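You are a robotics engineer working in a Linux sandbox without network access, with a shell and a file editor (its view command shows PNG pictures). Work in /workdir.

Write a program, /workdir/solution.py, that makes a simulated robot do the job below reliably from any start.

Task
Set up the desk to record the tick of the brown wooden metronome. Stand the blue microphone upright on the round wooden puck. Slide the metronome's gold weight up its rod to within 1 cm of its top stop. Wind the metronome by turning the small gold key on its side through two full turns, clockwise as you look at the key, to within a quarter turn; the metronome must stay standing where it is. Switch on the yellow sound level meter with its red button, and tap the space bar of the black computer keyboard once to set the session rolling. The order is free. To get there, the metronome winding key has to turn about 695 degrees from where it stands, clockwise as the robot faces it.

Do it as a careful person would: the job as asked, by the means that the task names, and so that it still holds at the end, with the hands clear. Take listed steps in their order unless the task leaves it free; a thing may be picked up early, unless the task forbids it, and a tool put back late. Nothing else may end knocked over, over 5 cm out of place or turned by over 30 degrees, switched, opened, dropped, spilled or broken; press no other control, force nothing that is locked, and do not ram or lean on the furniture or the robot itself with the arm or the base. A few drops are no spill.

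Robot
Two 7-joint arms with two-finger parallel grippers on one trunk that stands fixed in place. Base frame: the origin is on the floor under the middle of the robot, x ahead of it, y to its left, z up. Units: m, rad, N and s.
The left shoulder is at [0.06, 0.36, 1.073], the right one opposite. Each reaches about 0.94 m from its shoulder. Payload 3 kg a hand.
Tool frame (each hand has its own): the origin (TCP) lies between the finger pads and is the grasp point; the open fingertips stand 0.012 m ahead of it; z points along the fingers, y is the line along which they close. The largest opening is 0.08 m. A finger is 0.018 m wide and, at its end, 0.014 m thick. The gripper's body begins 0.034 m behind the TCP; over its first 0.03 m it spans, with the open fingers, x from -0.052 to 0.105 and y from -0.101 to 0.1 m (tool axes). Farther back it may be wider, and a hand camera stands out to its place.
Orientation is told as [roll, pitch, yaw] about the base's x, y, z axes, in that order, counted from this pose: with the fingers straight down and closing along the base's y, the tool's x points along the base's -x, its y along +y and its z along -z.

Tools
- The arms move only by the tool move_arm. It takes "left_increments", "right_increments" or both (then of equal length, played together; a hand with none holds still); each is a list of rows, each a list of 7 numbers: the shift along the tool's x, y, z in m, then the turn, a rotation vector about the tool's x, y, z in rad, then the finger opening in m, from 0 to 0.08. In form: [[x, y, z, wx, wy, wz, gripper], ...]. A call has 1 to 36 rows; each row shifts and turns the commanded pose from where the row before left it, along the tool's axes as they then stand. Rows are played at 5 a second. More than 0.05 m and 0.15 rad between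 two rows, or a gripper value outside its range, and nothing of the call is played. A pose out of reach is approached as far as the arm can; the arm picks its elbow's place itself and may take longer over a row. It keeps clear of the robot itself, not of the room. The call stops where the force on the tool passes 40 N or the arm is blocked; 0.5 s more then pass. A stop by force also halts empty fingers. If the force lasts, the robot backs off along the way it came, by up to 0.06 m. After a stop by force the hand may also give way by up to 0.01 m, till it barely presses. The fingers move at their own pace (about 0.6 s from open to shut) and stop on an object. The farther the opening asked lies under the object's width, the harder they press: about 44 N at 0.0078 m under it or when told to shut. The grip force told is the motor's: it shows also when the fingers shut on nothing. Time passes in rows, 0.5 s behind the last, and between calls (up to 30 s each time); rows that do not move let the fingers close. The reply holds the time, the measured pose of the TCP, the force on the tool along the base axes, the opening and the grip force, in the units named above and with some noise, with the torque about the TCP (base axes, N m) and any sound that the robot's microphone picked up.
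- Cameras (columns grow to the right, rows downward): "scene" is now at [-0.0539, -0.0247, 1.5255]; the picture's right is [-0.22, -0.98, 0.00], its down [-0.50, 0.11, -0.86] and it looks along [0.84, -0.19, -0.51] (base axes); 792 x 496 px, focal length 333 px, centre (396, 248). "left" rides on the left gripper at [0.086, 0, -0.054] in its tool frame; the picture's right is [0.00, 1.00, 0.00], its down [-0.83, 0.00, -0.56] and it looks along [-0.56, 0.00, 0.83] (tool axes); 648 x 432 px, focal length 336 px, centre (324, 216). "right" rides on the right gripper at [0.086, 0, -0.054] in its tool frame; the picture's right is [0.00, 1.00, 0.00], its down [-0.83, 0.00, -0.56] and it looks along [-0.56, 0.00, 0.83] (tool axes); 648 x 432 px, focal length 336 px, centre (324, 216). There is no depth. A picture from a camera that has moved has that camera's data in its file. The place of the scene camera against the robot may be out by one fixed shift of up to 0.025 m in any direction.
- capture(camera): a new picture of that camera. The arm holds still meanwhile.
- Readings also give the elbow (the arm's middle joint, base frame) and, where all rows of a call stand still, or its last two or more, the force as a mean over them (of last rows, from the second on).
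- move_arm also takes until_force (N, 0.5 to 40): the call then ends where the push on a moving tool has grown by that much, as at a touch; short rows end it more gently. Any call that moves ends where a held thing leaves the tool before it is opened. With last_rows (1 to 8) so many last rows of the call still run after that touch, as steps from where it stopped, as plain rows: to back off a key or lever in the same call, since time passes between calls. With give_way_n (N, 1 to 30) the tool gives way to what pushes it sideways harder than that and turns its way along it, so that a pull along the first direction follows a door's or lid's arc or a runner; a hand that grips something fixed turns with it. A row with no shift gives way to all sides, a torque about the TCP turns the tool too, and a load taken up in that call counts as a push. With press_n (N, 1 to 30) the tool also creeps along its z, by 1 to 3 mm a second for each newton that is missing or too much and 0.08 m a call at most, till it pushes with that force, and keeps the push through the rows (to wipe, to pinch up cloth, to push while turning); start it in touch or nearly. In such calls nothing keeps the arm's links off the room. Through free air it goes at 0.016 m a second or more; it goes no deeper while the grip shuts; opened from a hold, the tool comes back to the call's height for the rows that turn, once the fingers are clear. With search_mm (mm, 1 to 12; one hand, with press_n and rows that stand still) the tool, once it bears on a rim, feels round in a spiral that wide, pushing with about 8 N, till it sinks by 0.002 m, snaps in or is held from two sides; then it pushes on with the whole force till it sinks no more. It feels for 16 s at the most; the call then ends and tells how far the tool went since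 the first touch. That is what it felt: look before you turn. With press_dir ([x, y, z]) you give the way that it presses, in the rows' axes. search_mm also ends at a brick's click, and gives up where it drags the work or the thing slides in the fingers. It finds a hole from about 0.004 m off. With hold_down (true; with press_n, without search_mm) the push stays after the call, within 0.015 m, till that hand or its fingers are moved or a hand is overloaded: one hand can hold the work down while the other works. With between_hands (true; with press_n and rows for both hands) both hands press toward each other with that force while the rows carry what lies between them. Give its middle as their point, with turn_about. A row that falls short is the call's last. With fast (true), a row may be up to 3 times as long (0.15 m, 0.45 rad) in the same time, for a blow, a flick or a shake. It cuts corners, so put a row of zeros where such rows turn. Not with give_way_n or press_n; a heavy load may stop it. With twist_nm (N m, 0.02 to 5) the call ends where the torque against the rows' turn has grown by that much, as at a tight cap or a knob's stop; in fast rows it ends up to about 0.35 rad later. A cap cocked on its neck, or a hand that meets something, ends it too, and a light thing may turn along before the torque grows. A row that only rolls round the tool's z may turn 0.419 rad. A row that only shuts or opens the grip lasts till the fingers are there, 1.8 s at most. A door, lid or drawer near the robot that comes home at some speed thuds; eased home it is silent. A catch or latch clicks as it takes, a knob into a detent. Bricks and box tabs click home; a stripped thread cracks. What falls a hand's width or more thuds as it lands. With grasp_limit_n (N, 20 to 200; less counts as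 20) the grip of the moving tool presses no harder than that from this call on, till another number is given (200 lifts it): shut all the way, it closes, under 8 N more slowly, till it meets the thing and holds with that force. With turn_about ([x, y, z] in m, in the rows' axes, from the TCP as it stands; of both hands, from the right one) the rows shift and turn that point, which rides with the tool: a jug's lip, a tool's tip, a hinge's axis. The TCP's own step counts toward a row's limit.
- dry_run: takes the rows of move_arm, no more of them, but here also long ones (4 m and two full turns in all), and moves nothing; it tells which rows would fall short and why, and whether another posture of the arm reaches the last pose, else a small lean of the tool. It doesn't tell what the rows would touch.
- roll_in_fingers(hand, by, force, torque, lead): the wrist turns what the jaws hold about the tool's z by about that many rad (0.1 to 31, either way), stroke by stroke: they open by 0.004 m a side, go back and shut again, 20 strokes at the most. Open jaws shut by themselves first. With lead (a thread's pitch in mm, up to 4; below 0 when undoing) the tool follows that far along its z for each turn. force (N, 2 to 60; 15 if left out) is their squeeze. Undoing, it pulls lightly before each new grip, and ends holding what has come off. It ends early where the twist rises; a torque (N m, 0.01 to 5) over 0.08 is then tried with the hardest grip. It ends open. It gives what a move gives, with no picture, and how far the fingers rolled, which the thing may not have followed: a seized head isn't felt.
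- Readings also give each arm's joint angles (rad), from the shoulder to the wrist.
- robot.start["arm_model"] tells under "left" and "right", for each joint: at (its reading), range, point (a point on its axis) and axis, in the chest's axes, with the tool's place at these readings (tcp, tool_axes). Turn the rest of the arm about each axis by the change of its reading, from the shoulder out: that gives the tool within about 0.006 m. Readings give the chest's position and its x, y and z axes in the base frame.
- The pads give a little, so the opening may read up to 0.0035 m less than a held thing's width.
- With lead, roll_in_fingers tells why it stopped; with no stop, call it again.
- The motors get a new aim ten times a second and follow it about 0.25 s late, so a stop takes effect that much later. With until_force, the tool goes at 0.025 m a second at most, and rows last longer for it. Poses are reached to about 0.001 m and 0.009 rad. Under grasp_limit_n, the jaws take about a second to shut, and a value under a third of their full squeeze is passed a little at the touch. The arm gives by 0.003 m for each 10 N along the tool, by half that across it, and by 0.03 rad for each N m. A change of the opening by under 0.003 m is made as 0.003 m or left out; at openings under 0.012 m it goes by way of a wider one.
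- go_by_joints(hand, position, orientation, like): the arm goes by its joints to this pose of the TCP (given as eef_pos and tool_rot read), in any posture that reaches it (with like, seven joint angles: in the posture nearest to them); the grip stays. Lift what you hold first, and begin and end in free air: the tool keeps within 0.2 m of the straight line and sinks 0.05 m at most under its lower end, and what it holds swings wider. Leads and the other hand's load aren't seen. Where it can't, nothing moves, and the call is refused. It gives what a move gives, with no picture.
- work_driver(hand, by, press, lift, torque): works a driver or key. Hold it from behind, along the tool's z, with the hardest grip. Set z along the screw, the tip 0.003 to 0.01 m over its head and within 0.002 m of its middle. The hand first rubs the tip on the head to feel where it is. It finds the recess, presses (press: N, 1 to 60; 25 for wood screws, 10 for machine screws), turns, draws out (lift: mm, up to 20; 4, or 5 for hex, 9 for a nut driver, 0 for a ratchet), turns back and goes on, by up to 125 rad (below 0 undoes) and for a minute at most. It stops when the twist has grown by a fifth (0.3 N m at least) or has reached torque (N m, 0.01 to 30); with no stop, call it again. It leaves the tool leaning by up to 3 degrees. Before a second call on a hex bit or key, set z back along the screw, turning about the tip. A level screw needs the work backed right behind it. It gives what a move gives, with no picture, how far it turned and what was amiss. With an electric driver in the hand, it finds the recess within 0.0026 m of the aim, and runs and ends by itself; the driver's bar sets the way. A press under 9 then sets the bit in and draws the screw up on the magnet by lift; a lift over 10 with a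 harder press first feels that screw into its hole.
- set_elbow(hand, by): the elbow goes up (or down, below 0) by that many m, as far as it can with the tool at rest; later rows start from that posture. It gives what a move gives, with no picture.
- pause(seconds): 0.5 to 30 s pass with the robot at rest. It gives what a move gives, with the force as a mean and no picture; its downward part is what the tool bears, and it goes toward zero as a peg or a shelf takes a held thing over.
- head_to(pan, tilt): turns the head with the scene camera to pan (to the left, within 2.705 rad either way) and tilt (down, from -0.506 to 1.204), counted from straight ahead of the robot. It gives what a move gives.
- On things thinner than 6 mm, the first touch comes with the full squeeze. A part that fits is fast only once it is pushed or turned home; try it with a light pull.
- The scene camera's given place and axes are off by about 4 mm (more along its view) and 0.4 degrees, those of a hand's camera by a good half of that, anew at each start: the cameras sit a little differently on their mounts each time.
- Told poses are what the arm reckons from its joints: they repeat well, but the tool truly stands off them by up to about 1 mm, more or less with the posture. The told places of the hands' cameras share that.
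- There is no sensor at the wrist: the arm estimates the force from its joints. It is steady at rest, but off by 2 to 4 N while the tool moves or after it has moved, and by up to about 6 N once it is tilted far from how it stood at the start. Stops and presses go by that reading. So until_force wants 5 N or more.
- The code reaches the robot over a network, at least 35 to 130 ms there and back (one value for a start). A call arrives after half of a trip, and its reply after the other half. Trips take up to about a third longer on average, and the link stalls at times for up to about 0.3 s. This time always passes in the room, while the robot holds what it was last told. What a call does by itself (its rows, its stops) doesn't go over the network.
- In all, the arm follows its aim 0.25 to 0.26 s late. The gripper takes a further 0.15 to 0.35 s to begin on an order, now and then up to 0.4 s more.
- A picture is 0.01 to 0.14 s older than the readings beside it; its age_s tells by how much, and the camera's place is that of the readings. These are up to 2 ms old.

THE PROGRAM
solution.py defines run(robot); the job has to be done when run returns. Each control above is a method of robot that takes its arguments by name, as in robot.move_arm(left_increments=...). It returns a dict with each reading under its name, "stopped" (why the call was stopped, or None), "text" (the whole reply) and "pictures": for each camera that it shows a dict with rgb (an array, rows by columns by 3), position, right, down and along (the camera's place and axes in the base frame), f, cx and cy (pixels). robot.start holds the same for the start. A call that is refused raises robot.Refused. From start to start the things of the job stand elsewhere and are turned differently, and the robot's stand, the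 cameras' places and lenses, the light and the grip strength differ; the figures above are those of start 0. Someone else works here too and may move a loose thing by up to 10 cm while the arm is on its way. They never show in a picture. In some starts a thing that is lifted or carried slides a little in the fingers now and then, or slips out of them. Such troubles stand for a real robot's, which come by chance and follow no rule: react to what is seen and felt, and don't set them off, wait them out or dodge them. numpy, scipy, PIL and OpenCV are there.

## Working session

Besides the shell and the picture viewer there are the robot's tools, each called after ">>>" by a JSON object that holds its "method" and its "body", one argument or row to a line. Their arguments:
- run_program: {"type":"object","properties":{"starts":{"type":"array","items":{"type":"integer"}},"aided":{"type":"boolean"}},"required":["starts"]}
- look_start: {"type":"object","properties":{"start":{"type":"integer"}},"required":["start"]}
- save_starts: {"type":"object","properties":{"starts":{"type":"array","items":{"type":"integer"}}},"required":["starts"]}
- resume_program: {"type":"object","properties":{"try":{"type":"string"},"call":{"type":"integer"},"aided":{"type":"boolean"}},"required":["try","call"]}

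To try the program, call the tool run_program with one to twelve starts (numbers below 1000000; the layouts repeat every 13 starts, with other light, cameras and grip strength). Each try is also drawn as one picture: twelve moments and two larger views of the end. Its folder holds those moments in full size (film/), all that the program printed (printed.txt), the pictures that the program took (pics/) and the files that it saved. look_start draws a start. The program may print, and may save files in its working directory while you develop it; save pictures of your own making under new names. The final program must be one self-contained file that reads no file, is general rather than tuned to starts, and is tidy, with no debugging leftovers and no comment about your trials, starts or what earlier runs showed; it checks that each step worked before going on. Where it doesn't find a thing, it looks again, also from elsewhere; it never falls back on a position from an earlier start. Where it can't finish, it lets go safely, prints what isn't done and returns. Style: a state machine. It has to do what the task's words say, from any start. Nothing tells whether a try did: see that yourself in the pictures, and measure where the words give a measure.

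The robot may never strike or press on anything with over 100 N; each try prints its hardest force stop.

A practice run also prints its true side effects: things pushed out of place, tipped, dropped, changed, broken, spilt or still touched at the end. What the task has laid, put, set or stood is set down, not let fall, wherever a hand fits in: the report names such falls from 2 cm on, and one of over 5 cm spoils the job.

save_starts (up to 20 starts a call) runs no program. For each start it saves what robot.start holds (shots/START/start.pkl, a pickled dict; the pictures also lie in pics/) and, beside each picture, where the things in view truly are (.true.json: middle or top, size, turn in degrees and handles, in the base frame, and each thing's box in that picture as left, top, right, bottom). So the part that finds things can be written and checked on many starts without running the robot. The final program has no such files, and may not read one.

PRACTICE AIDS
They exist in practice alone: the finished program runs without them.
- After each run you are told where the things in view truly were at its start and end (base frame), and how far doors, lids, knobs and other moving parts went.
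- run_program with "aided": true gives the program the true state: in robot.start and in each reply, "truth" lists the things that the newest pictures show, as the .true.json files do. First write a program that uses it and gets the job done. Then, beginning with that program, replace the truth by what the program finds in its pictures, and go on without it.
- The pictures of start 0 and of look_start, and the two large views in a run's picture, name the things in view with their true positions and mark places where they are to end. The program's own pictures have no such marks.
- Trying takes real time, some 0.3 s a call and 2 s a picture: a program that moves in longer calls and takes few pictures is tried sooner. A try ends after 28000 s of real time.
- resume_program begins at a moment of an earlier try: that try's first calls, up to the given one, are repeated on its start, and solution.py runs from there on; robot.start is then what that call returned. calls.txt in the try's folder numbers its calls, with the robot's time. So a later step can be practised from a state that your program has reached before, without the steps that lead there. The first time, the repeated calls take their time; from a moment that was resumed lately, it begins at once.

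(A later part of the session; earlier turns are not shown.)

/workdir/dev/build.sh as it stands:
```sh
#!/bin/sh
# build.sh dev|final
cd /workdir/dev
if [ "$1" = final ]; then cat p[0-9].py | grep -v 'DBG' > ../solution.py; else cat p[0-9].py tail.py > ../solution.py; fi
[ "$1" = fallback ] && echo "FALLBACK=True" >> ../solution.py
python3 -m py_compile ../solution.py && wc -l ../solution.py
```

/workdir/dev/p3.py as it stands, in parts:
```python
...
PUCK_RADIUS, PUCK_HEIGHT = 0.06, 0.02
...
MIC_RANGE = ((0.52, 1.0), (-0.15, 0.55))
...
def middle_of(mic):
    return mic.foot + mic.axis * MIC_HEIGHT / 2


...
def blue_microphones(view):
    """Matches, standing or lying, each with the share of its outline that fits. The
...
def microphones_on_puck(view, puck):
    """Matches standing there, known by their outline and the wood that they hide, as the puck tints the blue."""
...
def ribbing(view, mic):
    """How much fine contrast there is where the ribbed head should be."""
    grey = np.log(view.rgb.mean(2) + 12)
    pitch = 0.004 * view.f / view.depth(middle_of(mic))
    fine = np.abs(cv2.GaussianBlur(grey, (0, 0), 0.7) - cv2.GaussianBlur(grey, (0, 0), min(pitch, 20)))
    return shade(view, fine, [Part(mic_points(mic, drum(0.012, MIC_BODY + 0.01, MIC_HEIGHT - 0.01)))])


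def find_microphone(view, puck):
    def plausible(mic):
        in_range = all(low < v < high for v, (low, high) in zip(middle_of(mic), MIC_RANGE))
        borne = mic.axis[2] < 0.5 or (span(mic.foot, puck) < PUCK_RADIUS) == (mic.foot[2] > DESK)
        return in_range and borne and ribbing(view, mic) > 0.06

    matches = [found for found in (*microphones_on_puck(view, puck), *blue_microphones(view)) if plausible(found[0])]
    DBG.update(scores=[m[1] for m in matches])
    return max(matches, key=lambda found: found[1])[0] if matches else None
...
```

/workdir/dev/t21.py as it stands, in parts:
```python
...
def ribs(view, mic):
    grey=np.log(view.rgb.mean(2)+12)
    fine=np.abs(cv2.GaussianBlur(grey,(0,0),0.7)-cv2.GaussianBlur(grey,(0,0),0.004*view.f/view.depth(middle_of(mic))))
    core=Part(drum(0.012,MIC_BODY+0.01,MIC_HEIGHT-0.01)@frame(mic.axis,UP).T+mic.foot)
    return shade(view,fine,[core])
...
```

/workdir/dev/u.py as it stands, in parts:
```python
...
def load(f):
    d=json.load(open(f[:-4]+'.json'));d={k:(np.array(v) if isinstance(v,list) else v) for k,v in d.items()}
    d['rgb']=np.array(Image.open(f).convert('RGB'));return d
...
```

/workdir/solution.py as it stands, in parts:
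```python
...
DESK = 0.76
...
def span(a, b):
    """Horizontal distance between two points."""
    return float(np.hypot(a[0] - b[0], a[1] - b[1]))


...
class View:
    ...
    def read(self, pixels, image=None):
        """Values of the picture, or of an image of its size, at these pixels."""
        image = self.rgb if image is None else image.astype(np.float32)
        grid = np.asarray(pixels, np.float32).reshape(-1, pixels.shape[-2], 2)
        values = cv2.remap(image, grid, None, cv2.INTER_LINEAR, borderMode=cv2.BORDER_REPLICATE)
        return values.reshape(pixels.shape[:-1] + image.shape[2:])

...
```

```bash
cd /workdir/dev && cat p5.py; cat t32.py
```

```text
# ----------------------------------------------------------------------- job

RIGHT_HOME, LEFT_HOME = (0.52, -0.27, 1.14), (0.55, 0.32, 1.13)
RIGHT_LOOKOUTS = (RIGHT_HOME, (0.58, -0.17, 1.15), (0.48, -0.38, 1.17), (0.66, -0.25, 1.12))
LEFT_LOOKOUTS = ((0.6, 0.22, 1.13), (0.52, 0.35, 1.15), (0.66, 0.06, 1.13), (0.66, 0.42, 1.13))
METER_LOOKOUTS = ((-0.02, 0, 0.09), (-0.02, 0.06, 0.13), (-0.08, 0.06, 0.13), (-0.01, 0.03, 0.12))
LEFT_SHOULDER = np.array([0.06, 0.36, 1.073])

# The depth and the force of one press after another, until the control gives.
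BUTTON_PRESSES = ((0.024, 7.0), (0.024, 15.0), (0.024, 28.0))
BAR_PRESSES = ((0.0172, 7.0), (0.020, 10.0), (0.023, 15.0))
LIT = 0.97
WEIGHT_OPENING, KEY_OPENING, FETCH_OPENING = 0.034, 0.012, 0.062
WINDING, LAST_ROLL = np.radians(705), np.radians(140)
LEVEL_HAND_JOINTS = (-0.85, 1.0, 0.7, 2.5, 2.75, 1.55, -0.6)
MIC_GRIP_HEIGHT = MIC_HEIGHT - 0.021
CARRY_LEVEL = DESK + PUCK_HEIGHT + 0.015
MOST_STEPS = 30


def lean_to_reach(points):
    """The least lean of the left hand that keeps its wrist within reach of these points."""
    for lean in np.radians(np.arange(10, 46, 2)):
        sine, cosine = np.sin(lean), np.cos(lean)
        if all(np.hypot(span(p, LEFT_SHOULDER) - 0.207 * sine - 0.088 * cosine,
                        p[2] - LEFT_SHOULDER[2] + 0.207 * cosine - 0.088 * sine) < 0.685 for p in points):
            break
    return lean


def outward(point):
    return bearing(point - LEFT_SHOULDER)


def way_round(keyboard, start, end):
    """The corners by which a microphone gets from start to end without passing over the keyboard."""
    def inside(point):
        local = turn(UP, -keyboard[3]) @ (point - keyboard[:3])
        return all(low - MIC_RADIUS < v < high + MIC_RADIUS for v, (low, high) in zip(local, KEYBOARD_EXTENT))

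    if not any(inside(point) for point in np.linspace(start, end, 40)):
        return []
    (_, far), sides = KEYBOARD_EXTENT
    corners = place(keyboard, box((far + 0.04,), np.add(sides, (-0.04, 0.04)), (0,)))
    return [min(corners, key=lambda corner: span(corner, start))]


class Job:
    """The state machine. Each state is a method that does one step, checks it and
    names the next state of its task, or None when the task is done. After a
    setback the hands are cleared and the task begins again at its first state,
    with a look from another place."""

    TASKS = (("switching on the level meter", "approach_meter", 3),
             ("raising the metronome's weight", "approach_weight", 3),
             ("winding the metronome", "approach_key", 4),
             ("standing the microphone on the puck", "approach_microphone", 7),
             ("tapping the space bar", "approach_space_bar", 3))

    def __init__(self, robot):
        self.robot = robot
        self.right = Hand(robot, "right", RIGHT_HOME, RIGHT_LOOKOUTS)
        self.left = Hand(robot, "left", LEFT_HOME, LEFT_LOOKOUTS)
        self.meter = self.metronome = self.puck = self.keyboard = self.mic = None
        self.button_presses, self.bar_presses = list(BUTTON_PRESSES), list(BAR_PRESSES)
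        self.swing = self.height = 0.0
        self.roll, self.wound, self.wing = 0.0, 0.0, None
        self.level_station = None
        self.let_go = None  # the method that frees a hand from what it is at

    def run(self):
        undone = [name for name, first, attempts in self.TASKS
                  if not any(self.attempt(name, first) for _ in range(attempts))]
        if not any(self.attempt("clearing the hands", None) for _ in range(2)):
            undone.append("clearing the hands")
        print("Not done: " + "; ".join(undone) if undone else "The desk is set up.")

    def attempt(self, name, state):
        try:
            self.clear_hands()
            for _ in range(MOST_STEPS):
                if state is None:
                    return True
                state = getattr(self, state)()
            raise Setback("it makes no headway")
        except (Setback, self.robot.Refused, ValueError, cv2.error) as trouble:
            print(f"Setback in {name}: {trouble}")
            for hand in (self.left, self.right):
                hand.lookouts = np.roll(hand.lookouts, -1, axis=0)
            return False

    def clear_hands(self):
        if self.let_go:
            self.let_go()
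            self.let_go = None
        self.left.retreat()
        self.right.retreat()

    # The level meter: the near edge of the shut, leaning fingertips presses the button.

    def meter_pose(self, offset):
        axes = leaning(0.0, np.radians(30), 1)
        return self.meter[:3] + offset - axes @ [-0.009, 0, 0.012], axes

    def look_at_meter(self):
        """From close above, place the meter anew; tells whether its display is lit."""
        self.right.opening = WIDE
        for offset in METER_LOOKOUTS:
            self.right.go(*self.meter_pose(offset))
            view = self.right.look()
            expected, found = self.meter, find_meter(view, self.meter)
            if found is not None:
                self.meter = found
                if span(expected, found) < 0.015:
                    return display_glow(view, found) > LIT
        raise Setback("the meter is not to be seen in its place")

    def approach_meter(self):
        hand = self.right
        self.meter = hand.search(find_meter, "level meter")
        hand.travel((hand.home, turn(UP, 1.6) @ DOWN), self.meter_pose([-0.12, 0, 0.26]),
                    self.meter_pose(METER_LOOKOUTS[0]))
        return None if self.look_at_meter() else "press_button"

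    def press_button(self):
        need(self.button_presses, "the red button does not give")
        self.right.opening = 0.0
        self.right.go(*self.meter_pose([0, 0, 0.014]), step=0.012)
        self.right.press(*self.button_presses.pop(0), step=0.002)
        return None if self.look_at_meter() else "press_button"

    # The weight: pinched from the front and lifted along its rod.

    def weight_pose(self, back, height):
        axes = leaning(self.metronome[3] - np.pi / 2, np.radians(64), 1)
        point = turn(Y, self.swing) @ (height * UP) + ROD_PIVOT + [0, 0.008, 0.006]
        return place(self.metronome, point) - back * axes[:, 2], axes

    def weight_lookout(self, back, lean):
        axes = leaning(self.metronome[3] - np.radians(65), lean, 1)
        return place(self.metronome, ROD_PIVOT + 0.115 * UP) - back * axes[:, 2], axes

    def look_at_weight(self):
        """Place the metronome and its weight anew; tells whether the weight is up."""
        for _ in range(3):
            self.right.go(*self.weight_lookout(0.085, np.radians(76)), step=0.02)
            expected = self.metronome
            self.metronome, self.swing, self.height = sighted(find_weight(self.right.look(), expected), "weight")
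            if span(expected, self.metronome) < 0.008:
                return self.height > WEIGHT_TOP_STOP - 0.007
        raise Setback("the metronome does not stay in its place")

    def approach_weight(self):
        hand = self.right
        self.metronome = hand.search(find_metronome, "metronome")
        hand.opening = WEIGHT_OPENING
        hand.travel(self.weight_lookout(0.2, np.radians(40)), self.weight_lookout(0.085, np.radians(76)))
        return None if self.look_at_weight() else "raise_weight"

    def raise_weight(self):
        hand = self.right
        hand.go(*self.weight_pose(0.035, self.height), step=0.02)
        self.let_go = self.leave_weight
        hand.go(*self.weight_pose(0.0, self.height), step=0.008, until_force=10)
        hand.grip(0.0, grasp_limit_n=20)
        need(0.012 < hand.width < 0.024, "the fingers missed the weight")
        hand.go(*self.weight_pose(0.0, WEIGHT_TOP_STOP - 0.002), step=0.004)
        self.leave_weight()
        need(self.look_at_weight(), "the weight is not at the top")

    def leave_weight(self):
        self.right.grip(WEIGHT_OPENING)
        self.let_go = None
        self.right.back_off(0.035)

    # The key: the level hand takes its wing, rolls, lets go and rolls back, stroke by stroke.

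    def key_pose(self, back, roll):
        axes = turn(UP, self.metronome[3]) @ turn(X, roll) @ frame(X, UP)
        return place(self.metronome, KEY_AXIS - back * X), axes

    def roll_to(self, back, roll):
        rolls = np.linspace(self.roll, roll, int(abs(roll - self.roll) / 2) + 2)[1:]
        self.roll = roll
        self.right.follow([self.key_pose(back, r) for r in rolls])

    def approach_key(self):
        hand = self.right
        self.metronome = hand.search(find_metronome, "metronome")
        hand.opening, self.roll = KEY_OPENING, 0.0
        hand.travel((np.array([0.43, -0.33, 1.02]), DOWN))
        position, axes = self.key_pose(0.19, 0.0)
        self.level_station = position + 0.06 * UP, axes
        self.let_go = self.leave_key
        hand.change_posture(*self.level_station, LEVEL_HAND_JOINTS)
        hand.go(self.key_pose(0.14, 0.0)[0] + 0.03 * UP, axes)
        self.metronome, _ = sighted(find_key([hand.look()], self.metronome), "key")
        hand.go(*self.key_pose(0.125, 0.0), step=0.01, until_force=15)
        return "measure_key"

    def measure_key(self):
        views = []
        for roll in np.radians([35, -45]):
            self.roll_to(0.122, roll)
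            views.append(self.right.look())
        self.metronome, wing = sighted(find_key(views, self.metronome), "key")
        if self.wing is not None:
            self.wound += wrap(wing - self.wing, np.pi)
        self.wing = wing
        return "turn_key" if self.wound < WINDING - np.radians(25) else None

    def turn_key(self):
        hand = self.right
        first = wrap(self.wing - np.pi / 2 + np.radians(25), np.pi) - np.radians(25)
        stroke = min(LAST_ROLL - first, WINDING - self.wound)
        self.roll_to(0.108, first)
        hand.go(*self.key_pose(0.085, first), step=0.006, until_force=10)
        hand.grip(0.0, grasp_limit_n=20)
        need(0.002 < hand.width < 0.006, "the fingers missed the key")
        try:
            self.roll_to(0.085, first + stroke)
        finally:
            halfway = self.key_pose(0.0, first + stroke / 2)[1]
            rolled = stroke / 2 + Rotation.from_matrix(halfway.T @ hand.axes).as_rotvec()[2]
            self.wound, self.wing, self.roll = self.wound + rolled, self.wing + rolled, first + rolled
        hand.grip(KEY_OPENING)
        hand.go(*self.key_pose(0.122, self.roll), step=0.012)
        return "measure_key"

    def leave_key(self):
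        hand = self.right
        if hand.opening != KEY_OPENING:
            hand.grip(KEY_OPENING)
        if hand.axes[2, 2] > -0.5:
            hand.go(hand.tcp - 0.04 * hand.axes[:, 2], step=0.012)
            hand.go(*self.level_station)
        hand.change_posture(*hand.stations[-1], hand.usual_joints)

    # The microphone: taken by its head, carried low and set down by touch.

    def look_for_microphone(self, view):
        return find_microphone(view, self.puck)

    def microphone_placed(self):
        return self.mic.axis[2] > 0.5 and span(self.mic.foot, self.puck) < 0.015

    def approach_microphone(self):
        hand = self.left
        self.keyboard = hand.search(find_keyboard, "keyboard")
        self.puck = hand.search(find_puck, "puck")
        self.mic = hand.search(self.look_for_microphone, "microphone")
        return None if self.microphone_placed() else "aim_at_microphone"

    def microphone_stayed(self):
        expected, self.mic = self.mic, sighted(self.look_for_microphone(self.left.look()), "microphone")
        return span(middle_of(expected), middle_of(self.mic)) < 0.012 and expected.axis @ self.mic.axis > 0.95

    def aim_at_microphone(self):
        middle = middle_of(self.mic)
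        self.left.opening = WIDE
        self.left.go(middle - 0.09 * heading(outward(middle)) + 0.145 * UP, leaning(outward(middle), 0.17, -1),
                     step=0.02)
        if not self.microphone_stayed():
            return "aim_at_microphone"
        if self.mic.axis[2] > 0.5:
            return "grasp_microphone"
        ready = self.ready_place()
        near = span(self.mic.foot, ready.foot) < 0.04 and self.mic.axis @ ready.axis > 0.9
        return "raise_microphone" if near else "fetch_microphone"

    def grasp_pose(self, back, up):
        grip = self.mic.foot + MIC_GRIP_HEIGHT * UP
        lean = lean_to_reach([grip, self.puck + (MIC_GRIP_HEIGHT + 0.015) * UP])
        axes = leaning(outward(grip), lean, -1)
        return grip - back * axes[:, 2] + up * UP, axes

    def grasp_microphone(self):
        hand = self.left
        hand.go(*self.grasp_pose(0.045, 0.015), step=0.02)
        if not self.microphone_stayed():
            return "aim_at_microphone"
        self.let_go = self.put_microphone_down
        hand.go(*self.grasp_pose(0.0, 0.0), step=0.008, until_force=10)
        need(self.microphone_stayed(), "the microphone is not between the fingers")
        self.take_microphone()
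        self.move_upright(self.mic.foot)
        return "carry_microphone"

    def take_microphone(self):
        hand = self.left
        hand.grip(0.0)
        need(abs(hand.width - 2 * MIC_RADIUS) < 0.006, "the fingers missed the microphone")
        self.mic = self.mic._replace(foot=hand.tcp - self.mic.axis * ((hand.tcp - self.mic.foot) @ self.mic.axis))

    def move_microphone(self, goal, across):
        """Take the held microphone to a goal, with the fingers closing along across."""
        hand = self.left
        foot, axis = hand.axes.T @ (self.mic.foot - hand.tcp), hand.axes.T @ self.mic.axis
        axes = frame(goal.axis, across) @ frame(axis, Y).T
        try:
            hand.go(goal.foot - axes @ foot, axes, step=0.012, swing=0.08)
        finally:
            self.mic = Microphone(hand.tcp + hand.axes @ foot, hand.axes @ axis)
        need(hand.width > MIC_RADIUS, "the microphone slipped from the fingers")

    def move_upright(self, spot):
        """Bring the held microphone to hang upright over a spot, and see how it then sits."""
        hand = self.left
        self.move_microphone(standing(spot[:2], CARRY_LEVEL), heading(outward(spot) + np.pi / 2))
        self.mic = sighted(find_held_microphone(hand.look(), self.mic, hand.tcp, hand.axes), "held microphone")

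    def carry_microphone(self):
        for corner in way_round(self.keyboard, self.mic.foot, self.puck):
            self.move_upright(corner)
        if span(self.mic.foot, self.puck) > 0.11:
            self.move_upright(self.puck + 0.1 * heading(bearing(self.mic.foot - self.puck)))
        return "centre_microphone"

    def centre_microphone(self):
        if self.mic.foot[2] < CARRY_LEVEL - 0.005:
            self.move_upright(self.mic.foot)
        puck = find_puck(self.left.look(mic_parts(self.mic)))
        self.puck = self.right.search(find_puck, "puck") if puck is None else puck
        if span(self.puck, self.mic.foot) < 0.008 and self.mic.axis[2] > np.cos(0.06):
            return "set_microphone"
        self.move_upright(self.puck)
        return "centre_microphone"

    def put_microphone_down(self):
        """Lower the microphone, if it is held, until it touches what is under it; let go and back off."""
        hand = self.left
        if hand.opening == 0 and hand.width > MIC_RADIUS:
            hand.feel(hand.tcp - (self.mic.foot[2] - DESK + 0.012) * UP, 0.002, 6)
        hand.grip(FETCH_OPENING if self.mic.axis[2] < 0.5 else WIDE)
        self.let_go = None
        hand.stations = [(hand.tcp - 0.09 * hand.axes[:, 2] + 0.08 * UP, hand.axes)]
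        hand.back_off(0.05)

    def set_microphone(self):
        self.put_microphone_down()
        self.left.retreat()
        return "approach_microphone"

    # A fallen microphone is laid on the free desk beside the keyboard, where the hand can swing it upright.

    def ready_place(self):
        foot = place(self.keyboard, [0.06, KEYBOARD_EXTENT[1][1] + 0.24, 0])
        return Microphone(np.append(foot[:2], DESK + MIC_RADIUS), heading(self.keyboard[3] - np.pi / 2))

    def take_lying_microphone(self, grip, axes):
        hand = self.left
        hand.opening = FETCH_OPENING
        hand.follow([(grip - back * axes[:, 2] + up * UP, axes) for back, up in ((0.08, 0.06), (0.06, 0.0))])
        self.let_go = self.put_microphone_down
        need(self.microphone_stayed(), "the microphone is not where it was")
        hand.feel(grip, 0.008, 8)
        need(np.linalg.norm(hand.tcp - grip) < 0.012, "the fingers do not get round the microphone")
        self.take_microphone()
        self.move_microphone(self.mic._replace(foot=self.mic.foot + 0.04 * UP), hand.axes[:, 1])

    def fetch_microphone(self):
        hand, middle, ready = self.left, middle_of(self.mic), self.ready_place()
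        fingers = leaning(outward(middle), lean_to_reach([middle]), -1)[:, 2]
        self.take_lying_microphone(middle, frame(fingers, -np.copysign(1, self.mic.axis[0]) * self.mic.axis))
        side = np.sign(hand.axes[:, 1] @ np.cross(UP, self.mic.axis))
        self.move_microphone(ready._replace(foot=ready.foot + 0.04 * UP), side * np.cross(UP, ready.axis))
        self.put_microphone_down()
        hand.retreat()
        self.mic = ready
        return "aim_at_microphone"

    def raise_microphone(self):
        grip = self.mic.foot + MIC_GRIP_HEIGHT * self.mic.axis
        self.take_lying_microphone(grip, leaning(bearing(-self.mic.axis), np.radians(35), 1))
        self.move_upright(grip)
        return "carry_microphone"

    # The space bar: the far edge of the shut fingertips comes down slowly on its middle.

    def bar_pose(self, back, height):
        return place(self.keyboard, [-0.006 - back, 0, 0.012 + height]), turn(UP, self.keyboard[3]) @ DOWN

    def approach_space_bar(self):
        hand = self.left
        self.keyboard = hand.search(find_keyboard, "keyboard")
        hand.travel(self.bar_pose(0.0, 0.25), self.bar_pose(-0.02, 0.13))
        expected, self.keyboard = self.keyboard, sighted(find_keyboard(hand.look()), "keyboard")
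        need(span(expected, self.keyboard) < 0.008, "the keyboard is not where it was")
        return "tap_space_bar"

    def tap_space_bar(self):
        hand = self.left
        need(self.bar_presses, "the space bar does not give")
        hand.opening = 0.0
        hand.go(*self.bar_pose(0.0, 0.012), step=0.015)
        need(hand.press(*self.bar_presses.pop(0), step=0.0007), "the space bar gave no click")


def run(robot):
    Job(robot).run()
from data import *
import ev
from multiprocessing import Pool
def rib2(view, mic):
    grey = np.log(view.rgb.mean(2) + 12)
    pitch = 0.004 * view.f / view.depth(middle_of(mic))
    fine = np.abs(cv2.GaussianBlur(grey, (0, 0), 0.7) - cv2.GaussianBlur(grey, (0, 0), min(pitch, 20)))
    side = view.cover([Part(mic_points(mic, drum(0.014, MIC_BODY + 0.01, MIC_HEIGHT - 0.01)))]) & view.free
    side &= ~view.cover([Part(mic_points(mic, disc(MIC_RADIUS, MIC_HEIGHT)))])
    return float(fine[side].sum() / max(side.sum(), 1)),int(side.sum())
def job(d):
    out=[]
    for name in ('find_microphone','confirm_microphone'):
      for d,r,T,v,a,res in ev.cases(name,[d]):
        if 'ribbon microphone' not in r['T'] or 'record rest puck' not in T: continue
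        puck=np.array(T['record rest puck']['centre'])+[0,0,.01];c=np.array(T['ribbon microphone']['centre'])
        for kind,ms in(('p',microphones_on_puck(v,puck)),('b',blue_microphones(v))):
          for m,s in ms:
            if all(lo<x<hi for x,(lo,hi) in zip(middle_of(m),MIC_RANGE)) and (m.axis[2]<.5 or (span(m.foot,puck)<PUCK_RADIUS)==(m.foot[2]>DESK)):
                out.append((d[14:]+'/'+r['file'][-12:-9],kind,float(np.linalg.norm(middle_of(m)-c)),float(s),ribbing(v,m),*rib2(v,m)))
    return out
if __name__=='__main__':
    ds=[d for d in sorted(glob.glob('/workdir/runs/*')) if os.path.exists(d+'/views.pkl')]
    R=sum(Pool(2).map(job,ds[::-1],1),[]);pickle.dump(R,open('/tmp/ribs.pkl','wb'));print(len(R),len({r[0] for r in R}))
```

```bash
cd /workdir/dev && cat > t33.py <<'E'
import pickle, collections
R=pickle.load(open('/tmp/ribs.pkl','rb'))
V=collections.defaultdict(list)
for r in R: V[r[0]].append(r)
def ev(name,f):
    ok=none=bad=0;L=[]
    for k,ms in V.items():
        c=[m for m in ms if f(m)]
        if not c: none+=1;L.append((k,'none'));continue
        b=max(c,key=lambda m:m[3])
        if b[2]<0.012: ok+=1
        else: bad+=1;L.append((k,b[1],round(b[2],3),round(b[3],2),round(b[4],3)))
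    print(name,ok,none,bad,L)
ev('old',lambda m:m[4]>.06)
for t in (.78,.8,.82,.84):
    ev('old|b>%.2f'%t,lambda m:m[4]>.06 or (m[1]=='b' and m[3]>t))
    ev('old|any>%.2f'%t,lambda m:m[4]>.06 or (m[3]>t))
print(sorted([(round(r[3],2),r[1],round(r[2],3),round(r[4],3),r[0]) for r in R if r[2]>.02])[-12:])
E
python3 t33.py
```

```text
old 232 9 1 [('037_start2114/112', 'none'), ('037_start2114/114', 'none'), ('037_start2114/116', 'none'), ('037_start2114/124', 'none'), ('037_start2114/126', 'b', 0.066, 0.57, 0.185), ('037_start2114/148', 'none'), ('037_start2114/152', 'none'), ('037_start2114/154', 'none'), ('018_start3/036', 'none'), ('015_start2/085', 'none')]
old|b>0.78 239 2 1 [('018_start3/036', 'none'), ('015_start4/017', 'b', 0.065, 0.79, 0.038), ('015_start2/085', 'none')]
old|any>0.78 241 0 1 [('015_start4/017', 'b', 0.065, 0.79, 0.038)]
old|b>0.80 240 2 0 [('018_start3/036', 'none'), ('015_start2/085', 'none')]
old|any>0.80 242 0 0 []
old|b>0.82 240 2 0 [('018_start3/036', 'none'), ('015_start2/085', 'none')]
old|any>0.82 242 0 0 []
old|b>0.84 240 2 0 [('018_start3/036', 'none'), ('015_start2/085', 'none')]
old|any>0.84 242 0 0 []
[(0.68, 'b', 0.07, 0.037, '015_start7/047'), (0.69, 'b', 0.065, 0.018, '011_start11/017'), (0.69, 'b', 0.076, 0.193, '014_start1/007'), (0.7, 'b', 0.061, 0.051, '015_start2/050'), (0.73, 'b', 0.077, 0.0, '037_start2114/116'), (0.74, 'b', 0.077, 0.0, '037_start2114/116'), (0.74, 'b', 0.078, 0.0, '037_start2114/126'), (0.74, 'b', 0.078, 0.0, '037_start2114/148'), (0.75, 'b', 0.063, 0.05, '015_start7/105'), (0.75, 'b', 0.077, 0.0, '037_start2114/126'), (0.75, 'b', 0.078, 0.0, '037_start2114/148'), (0.79, 'b', 0.065, 0.038, '015_start4/017')]
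```

```bash
cd /workdir/dev && python3 - <<'E'
s=open('p3.py').read()
old='''    def plausible(mic):
        in_range = all(low < v < high for v, (low, high) in zip(middle_of(mic), MIC_RANGE))
        borne = mic.axis[2] < 0.5 or (span(mic.foot, puck) < PUCK_RADIUS) == (mic.foot[2] > DESK)
        return in_range and borne and ribbing(view, mic) > 0.06

    matches = [found for found in (*microphones_on_puck(view, puck), *blue_microphones(view)) if plausible(found[0])]
'''
new='''    """From above the cap hides the ribs, so a close match counts without them."""
    def plausible(mic, score):
        in_range = all(low < v < high for v, (low, high) in zip(middle_of(mic), MIC_RANGE))
        borne = mic.axis[2] < 0.5 or (span(mic.foot, puck) < PUCK_RADIUS) == (mic.foot[2] > DESK)
        return in_range and borne and (score > 0.82 or ribbing(view, mic) > 0.06)

    matches = [found for found in (*microphones_on_puck(view, puck), *blue_microphones(view)) if plausible(*found)]
'''
assert old in s
open('p3.py','w').write(s.replace(old,new))
E
./build.sh final && cd .. && grep -c DBG solution.py; awk 'length>120' solution.py | wc -l; python3 -m pyflakes solution.py 2>&1 | head; grep -n "open(\|pickle\|truth\|start[0-9]" solution.py; cp solution.py final_v5.py.txt; md5sum solution.py
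```

```text
1260 ../solution.py
0
0
python3.13: No module named pyflakes
8482a9a7f6f15a3603e6f6704f533db8  solution.py
```

>>> {"method": "run_program", "body": {
  "starts": [1306,2114]
}}

```text
start 1306: the program ran to its end; ended at 238 s after 122 calls; force stops 0; side effects: none; picture: runs/038_start1306/film.png
truly, at the start (base frame, m): ribbon microphone middle [0.781, 0.218, 0.835], turned -123.0 degrees; record rest puck middle [0.77, 0.08, 0.77], turned -90.0 degrees; metronome weight middle [0.65, -0.23, 0.902], slid to 0.04 (shut 0.0, open 0.075); metronome winding key middle [0.579, -0.28, 0.79], turned to 25.0 degrees (shut 0.0, open 360.0); level meter power button middle [0.782, -0.09, 0.791], slid to -0.0 (shut 0.0, open 0.003); space bar middle [0.588, 0.18, 0.784], slid to -0.0 (shut 0.0, open 0.004); v key middle [0.607, 0.201, 0.784], slid to -0.0 (shut 0.0, open 0.004); b key middle [0.606, 0.182, 0.784], slid to -0.0 (shut 0.0, open 0.004); g key middle [0.625, 0.192, 0.784], slid to -0.0 (shut 0.0, open 0.004); f key middle [0.626, 0.21, 0.784], slid to -0.0 (shut 0.0, open 0.004); h key middle [0.625, 0.173, 0.784], slid to -0.0 (shut 0.0, open 0.004); c key middle [0.607, 0.22, 0.784], slid to -0.0 (shut 0.0, open 0.004); n key middle [0.606, 0.164, 0.784], slid to -0.0 (shut 0.0, open 0.004); t key middle [0.644, 0.196, 0.784], slid to -0.0 (shut 0.0, open 0.004); y key middle [0.644, 0.177, 0.784], slid to -0.0 (shut 0.0, open 0.004); d key middle [0.626, 0.229, 0.784], slid to -0.0 (shut 0.0, open 0.004)
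truly, at the end (base frame, m): ribbon microphone middle [0.771, 0.081, 0.855], turned -132.0 degrees; record rest puck middle [0.77, 0.08, 0.77], turned -90.0 degrees; metronome weight middle [0.647, -0.228, 0.933], slid to 0.0716 (shut 0.0, open 0.075); metronome winding key middle [0.579, -0.283, 0.79], turned to 727.6 degrees (shut 0.0, open 360.0); level meter power button middle [0.782, -0.09, 0.791], slid to -0.0 (shut 0.0, open 0.003); space bar middle [0.588, 0.18, 0.784], slid to -0.0 (shut 0.0, open 0.004); metronome rod middle [0.647, -0.229, 0.877], turned to 0.1 degrees (shut 0.0, open 22.0); metronome middle [0.649, -0.268, 0.86], turned -177.0 degrees; control key middle [0.589, 0.297, 0.784], slid to -0.0 (shut 0.0, open 0.004); system key middle [0.589, 0.274, 0.784], slid to -0.0 (shut 0.0, open 0.004); shift key middle [0.608, 0.288, 0.784], slid to -0.0 (shut 0.0, open 0.004); alt key middle [0.589, 0.25, 0.784], slid to -0.0 (shut 0.0, open 0.004); caps key middle [0.627, 0.292, 0.784], slid to -0.0 (shut 0.0, open 0.004); z key middle [0.607, 0.257, 0.784], slid to -0.0 (shut 0.0, open 0.004); a key middle [0.626, 0.266, 0.784], slid to -0.0 (shut 0.0, open 0.004); tab key middle [0.645, 0.294, 0.784], slid to -0.0 (shut 0.0, open 0.004)
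truly, parts that move: metronome weight slides from 0 (shut) to 75 (open) mm: 40 at the start, 39.9 to 71.9 on the way, 71.6 at the end; metronome winding key turns from 0 (shut) to 360 (open) degrees: 25 at the start, 24.1 to 727.6 on the way, 727.6 at the end; level meter power button slides from 0 (shut) to 3 (open) mm: -0 at the start, -0 to -0 on the way, -0 at the end; space bar slides from 0 (shut) to 4 (open) mm: -0 at the start, -0 to -0 on the way, -0 at the end; v key slides from 0 (shut) to 4 (open) mm: -0 at the start, -0 to -0 on the way, -0 at the end; b key slides from 0 (shut) to 4 (open) mm: -0 at the start, -0 to -0 on the way, -0 at the end; g key slides from 0 (shut) to 4 (open) mm: -0 at the start, -0 to -0 on the way, -0 at the end; f key slides from 0 (shut) to 4 (open) mm: -0 at the start, -0 to -0 on the way, -0 at the end
The desk is set up.

start 2114: the program ran to its end; ended at 273 s after 141 calls; force stops 0; side effects: none; picture: runs/038_start2114/film.png
truly, at the start (base frame, m): ribbon microphone middle [0.628, 0.367, 0.835], turned -175.0 degrees; record rest puck middle [0.77, 0.08, 0.77], turned -90.0 degrees; metronome weight middle [0.65, -0.23, 0.902], slid to 0.04 (shut 0.0, open 0.075); metronome winding key middle [0.579, -0.28, 0.79], turned to 25.0 degrees (shut 0.0, open 360.0); level meter power button middle [0.782, -0.09, 0.791], slid to -0.0 (shut 0.0, open 0.003); space bar middle [0.588, 0.18, 0.784], slid to -0.0 (shut 0.0, open 0.004); metronome rod middle [0.65, -0.23, 0.877], turned to 0.0 degrees (shut 0.0, open 22.0); metronome middle [0.65, -0.269, 0.86], turned 180.0 degrees; r key middle [0.644, 0.215, 0.784], slid to -0.0 (shut 0.0, open 0.004); four key middle [0.663, 0.224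, 0.784], slid to -0.0 (shut 0.0, open 0.004); e key middle [0.645, 0.233, 0.784], slid to -0.0 (shut 0.0, open 0.004); five key middle [0.663, 0.205, 0.784], slid to -0.0 (shut 0.0, open 0.004); three key middle [0.663, 0.242, 0.784], slid to -0.0 (shut 0.0, open 0.004); t key middle [0.644, 0.196, 0.784], slid to -0.0 (shut 0.0, open 0.004); d key middle [0.626, 0.229, 0.784], slid to -0.0 (shut 0.0, open 0.004); f key middle [0.626, 0.21, 0.784], slid to -0.0 (shut 0.0, open 0.004)
truly, at the end (base frame, m): ribbon microphone middle [0.771, 0.081, 0.856], turned 164.0 degrees; record rest puck middle [0.77, 0.08, 0.77], turned -90.0 degrees; metronome weight middle [0.648, -0.226, 0.932], slid to 0.0701 (shut 0.0, open 0.075); metronome winding key middle [0.579, -0.278, 0.79], turned to 729.3 degrees (shut 0.0, open 360.0); level meter power button middle [0.782, -0.09, 0.791], slid to -0.0 (shut 0.0, open 0.003); space bar middle [0.588, 0.18, 0.784], slid to -0.0 (shut 0.0, open 0.004); metronome rod middle [0.648, -0.227, 0.877], turned to 0.0 degrees (shut 0.0, open 22.0); metronome middle [0.649, -0.266, 0.86], turned -179.0 degrees; control key middle [0.589, 0.297, 0.784], slid to -0.0 (shut 0.0, open 0.004); system key middle [0.589, 0.274, 0.784], slid to -0.0 (shut 0.0, open 0.004); shift key middle [0.608, 0.288, 0.784], slid to -0.0 (shut 0.0, open 0.004); alt key middle [0.589, 0.25, 0.784], slid to -0.0 (shut 0.0, open 0.004); caps key middle [0.627, 0.292, 0.784], slid to -0.0 (shut 0.0, open 0.004); z key middle [0.607, 0.257, 0.784], slid to -0.0 (shut 0.0, open 0.004); a key middle [0.626, 0.266, 0.784], slid to -0.0 (shut 0.0, open 0.004); tab key middle [0.645, 0.294, 0.784], slid to -0.0 (shut 0.0, open 0.004)
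truly, parts that move: metronome weight slides from 0 (shut) to 75 (open) mm: 40 at the start, 40 to 70.4 on the way, 70.1 at the end; metronome winding key turns from 0 (shut) to 360 (open) degrees: 25 at the start, 25 to 729.3 on the way, 729.3 at the end; level meter power button slides from 0 (shut) to 3 (open) mm: -0 at the start, -0 to -0 on the way, -0 at the end; space bar slides from 0 (shut) to 4 (open) mm: -0 at the start, -0 to -0 on the way, -0 at the end; metronome rod turns from 0 (shut) to 22 (open) degrees: 0 at the start, 0 to 0.2 on the way, 0 at the end; r key slides from 0 (shut) to 4 (open) mm: -0 at the start, -0 to -0 on the way, -0 at the end; four key slides from 0 (shut) to 4 (open) mm: -0 at the start, -0 to -0 on the way, -0 at the end; e key slides from 0 (shut) to 4 (open) mm: -0 at the start, -0 to -0 on the way, -0 at the end
Setback in standing the microphone on the puck: the left hand was stopped in row 5 (left hand): the held thing left the tool; the commanded pose is now the measured one
The desk is set up.
```

```bash
cd /workdir && cat dev/verify.py; python3 dev/verify.py '038_*'
```

```text
import sys,glob,json,numpy as np,cv2
from PIL import Image,ImageDraw
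rows=[]
for d in sorted(sum([glob.glob('/workdir/runs/'+g) for g in sys.argv[1:]],[])):
    rs=sorted(glob.glob(d+'/pics/*_right.png'))
    tiles=[Image.open(p).convert('RGB').crop((174,110,474,310)).resize((240,160)) for p in rs[2:4]]
    f=Image.open(d+'/film.png').convert('RGB')
    tiles.append(f.crop((160,605,440,705)).resize((448,160),Image.LANCZOS))
    im=Image.new('RGB',(928,160));x=0
    for t in tiles: im.paste(t,(x,0));x+=t.width
    ImageDraw.Draw(im).text((2,2),d.split('/')[-1],fill=(255,255,0))
    rows.append(np.array(im))
Image.fromarray(np.vstack(rows)).save('/workdir/v/verify.png')
```

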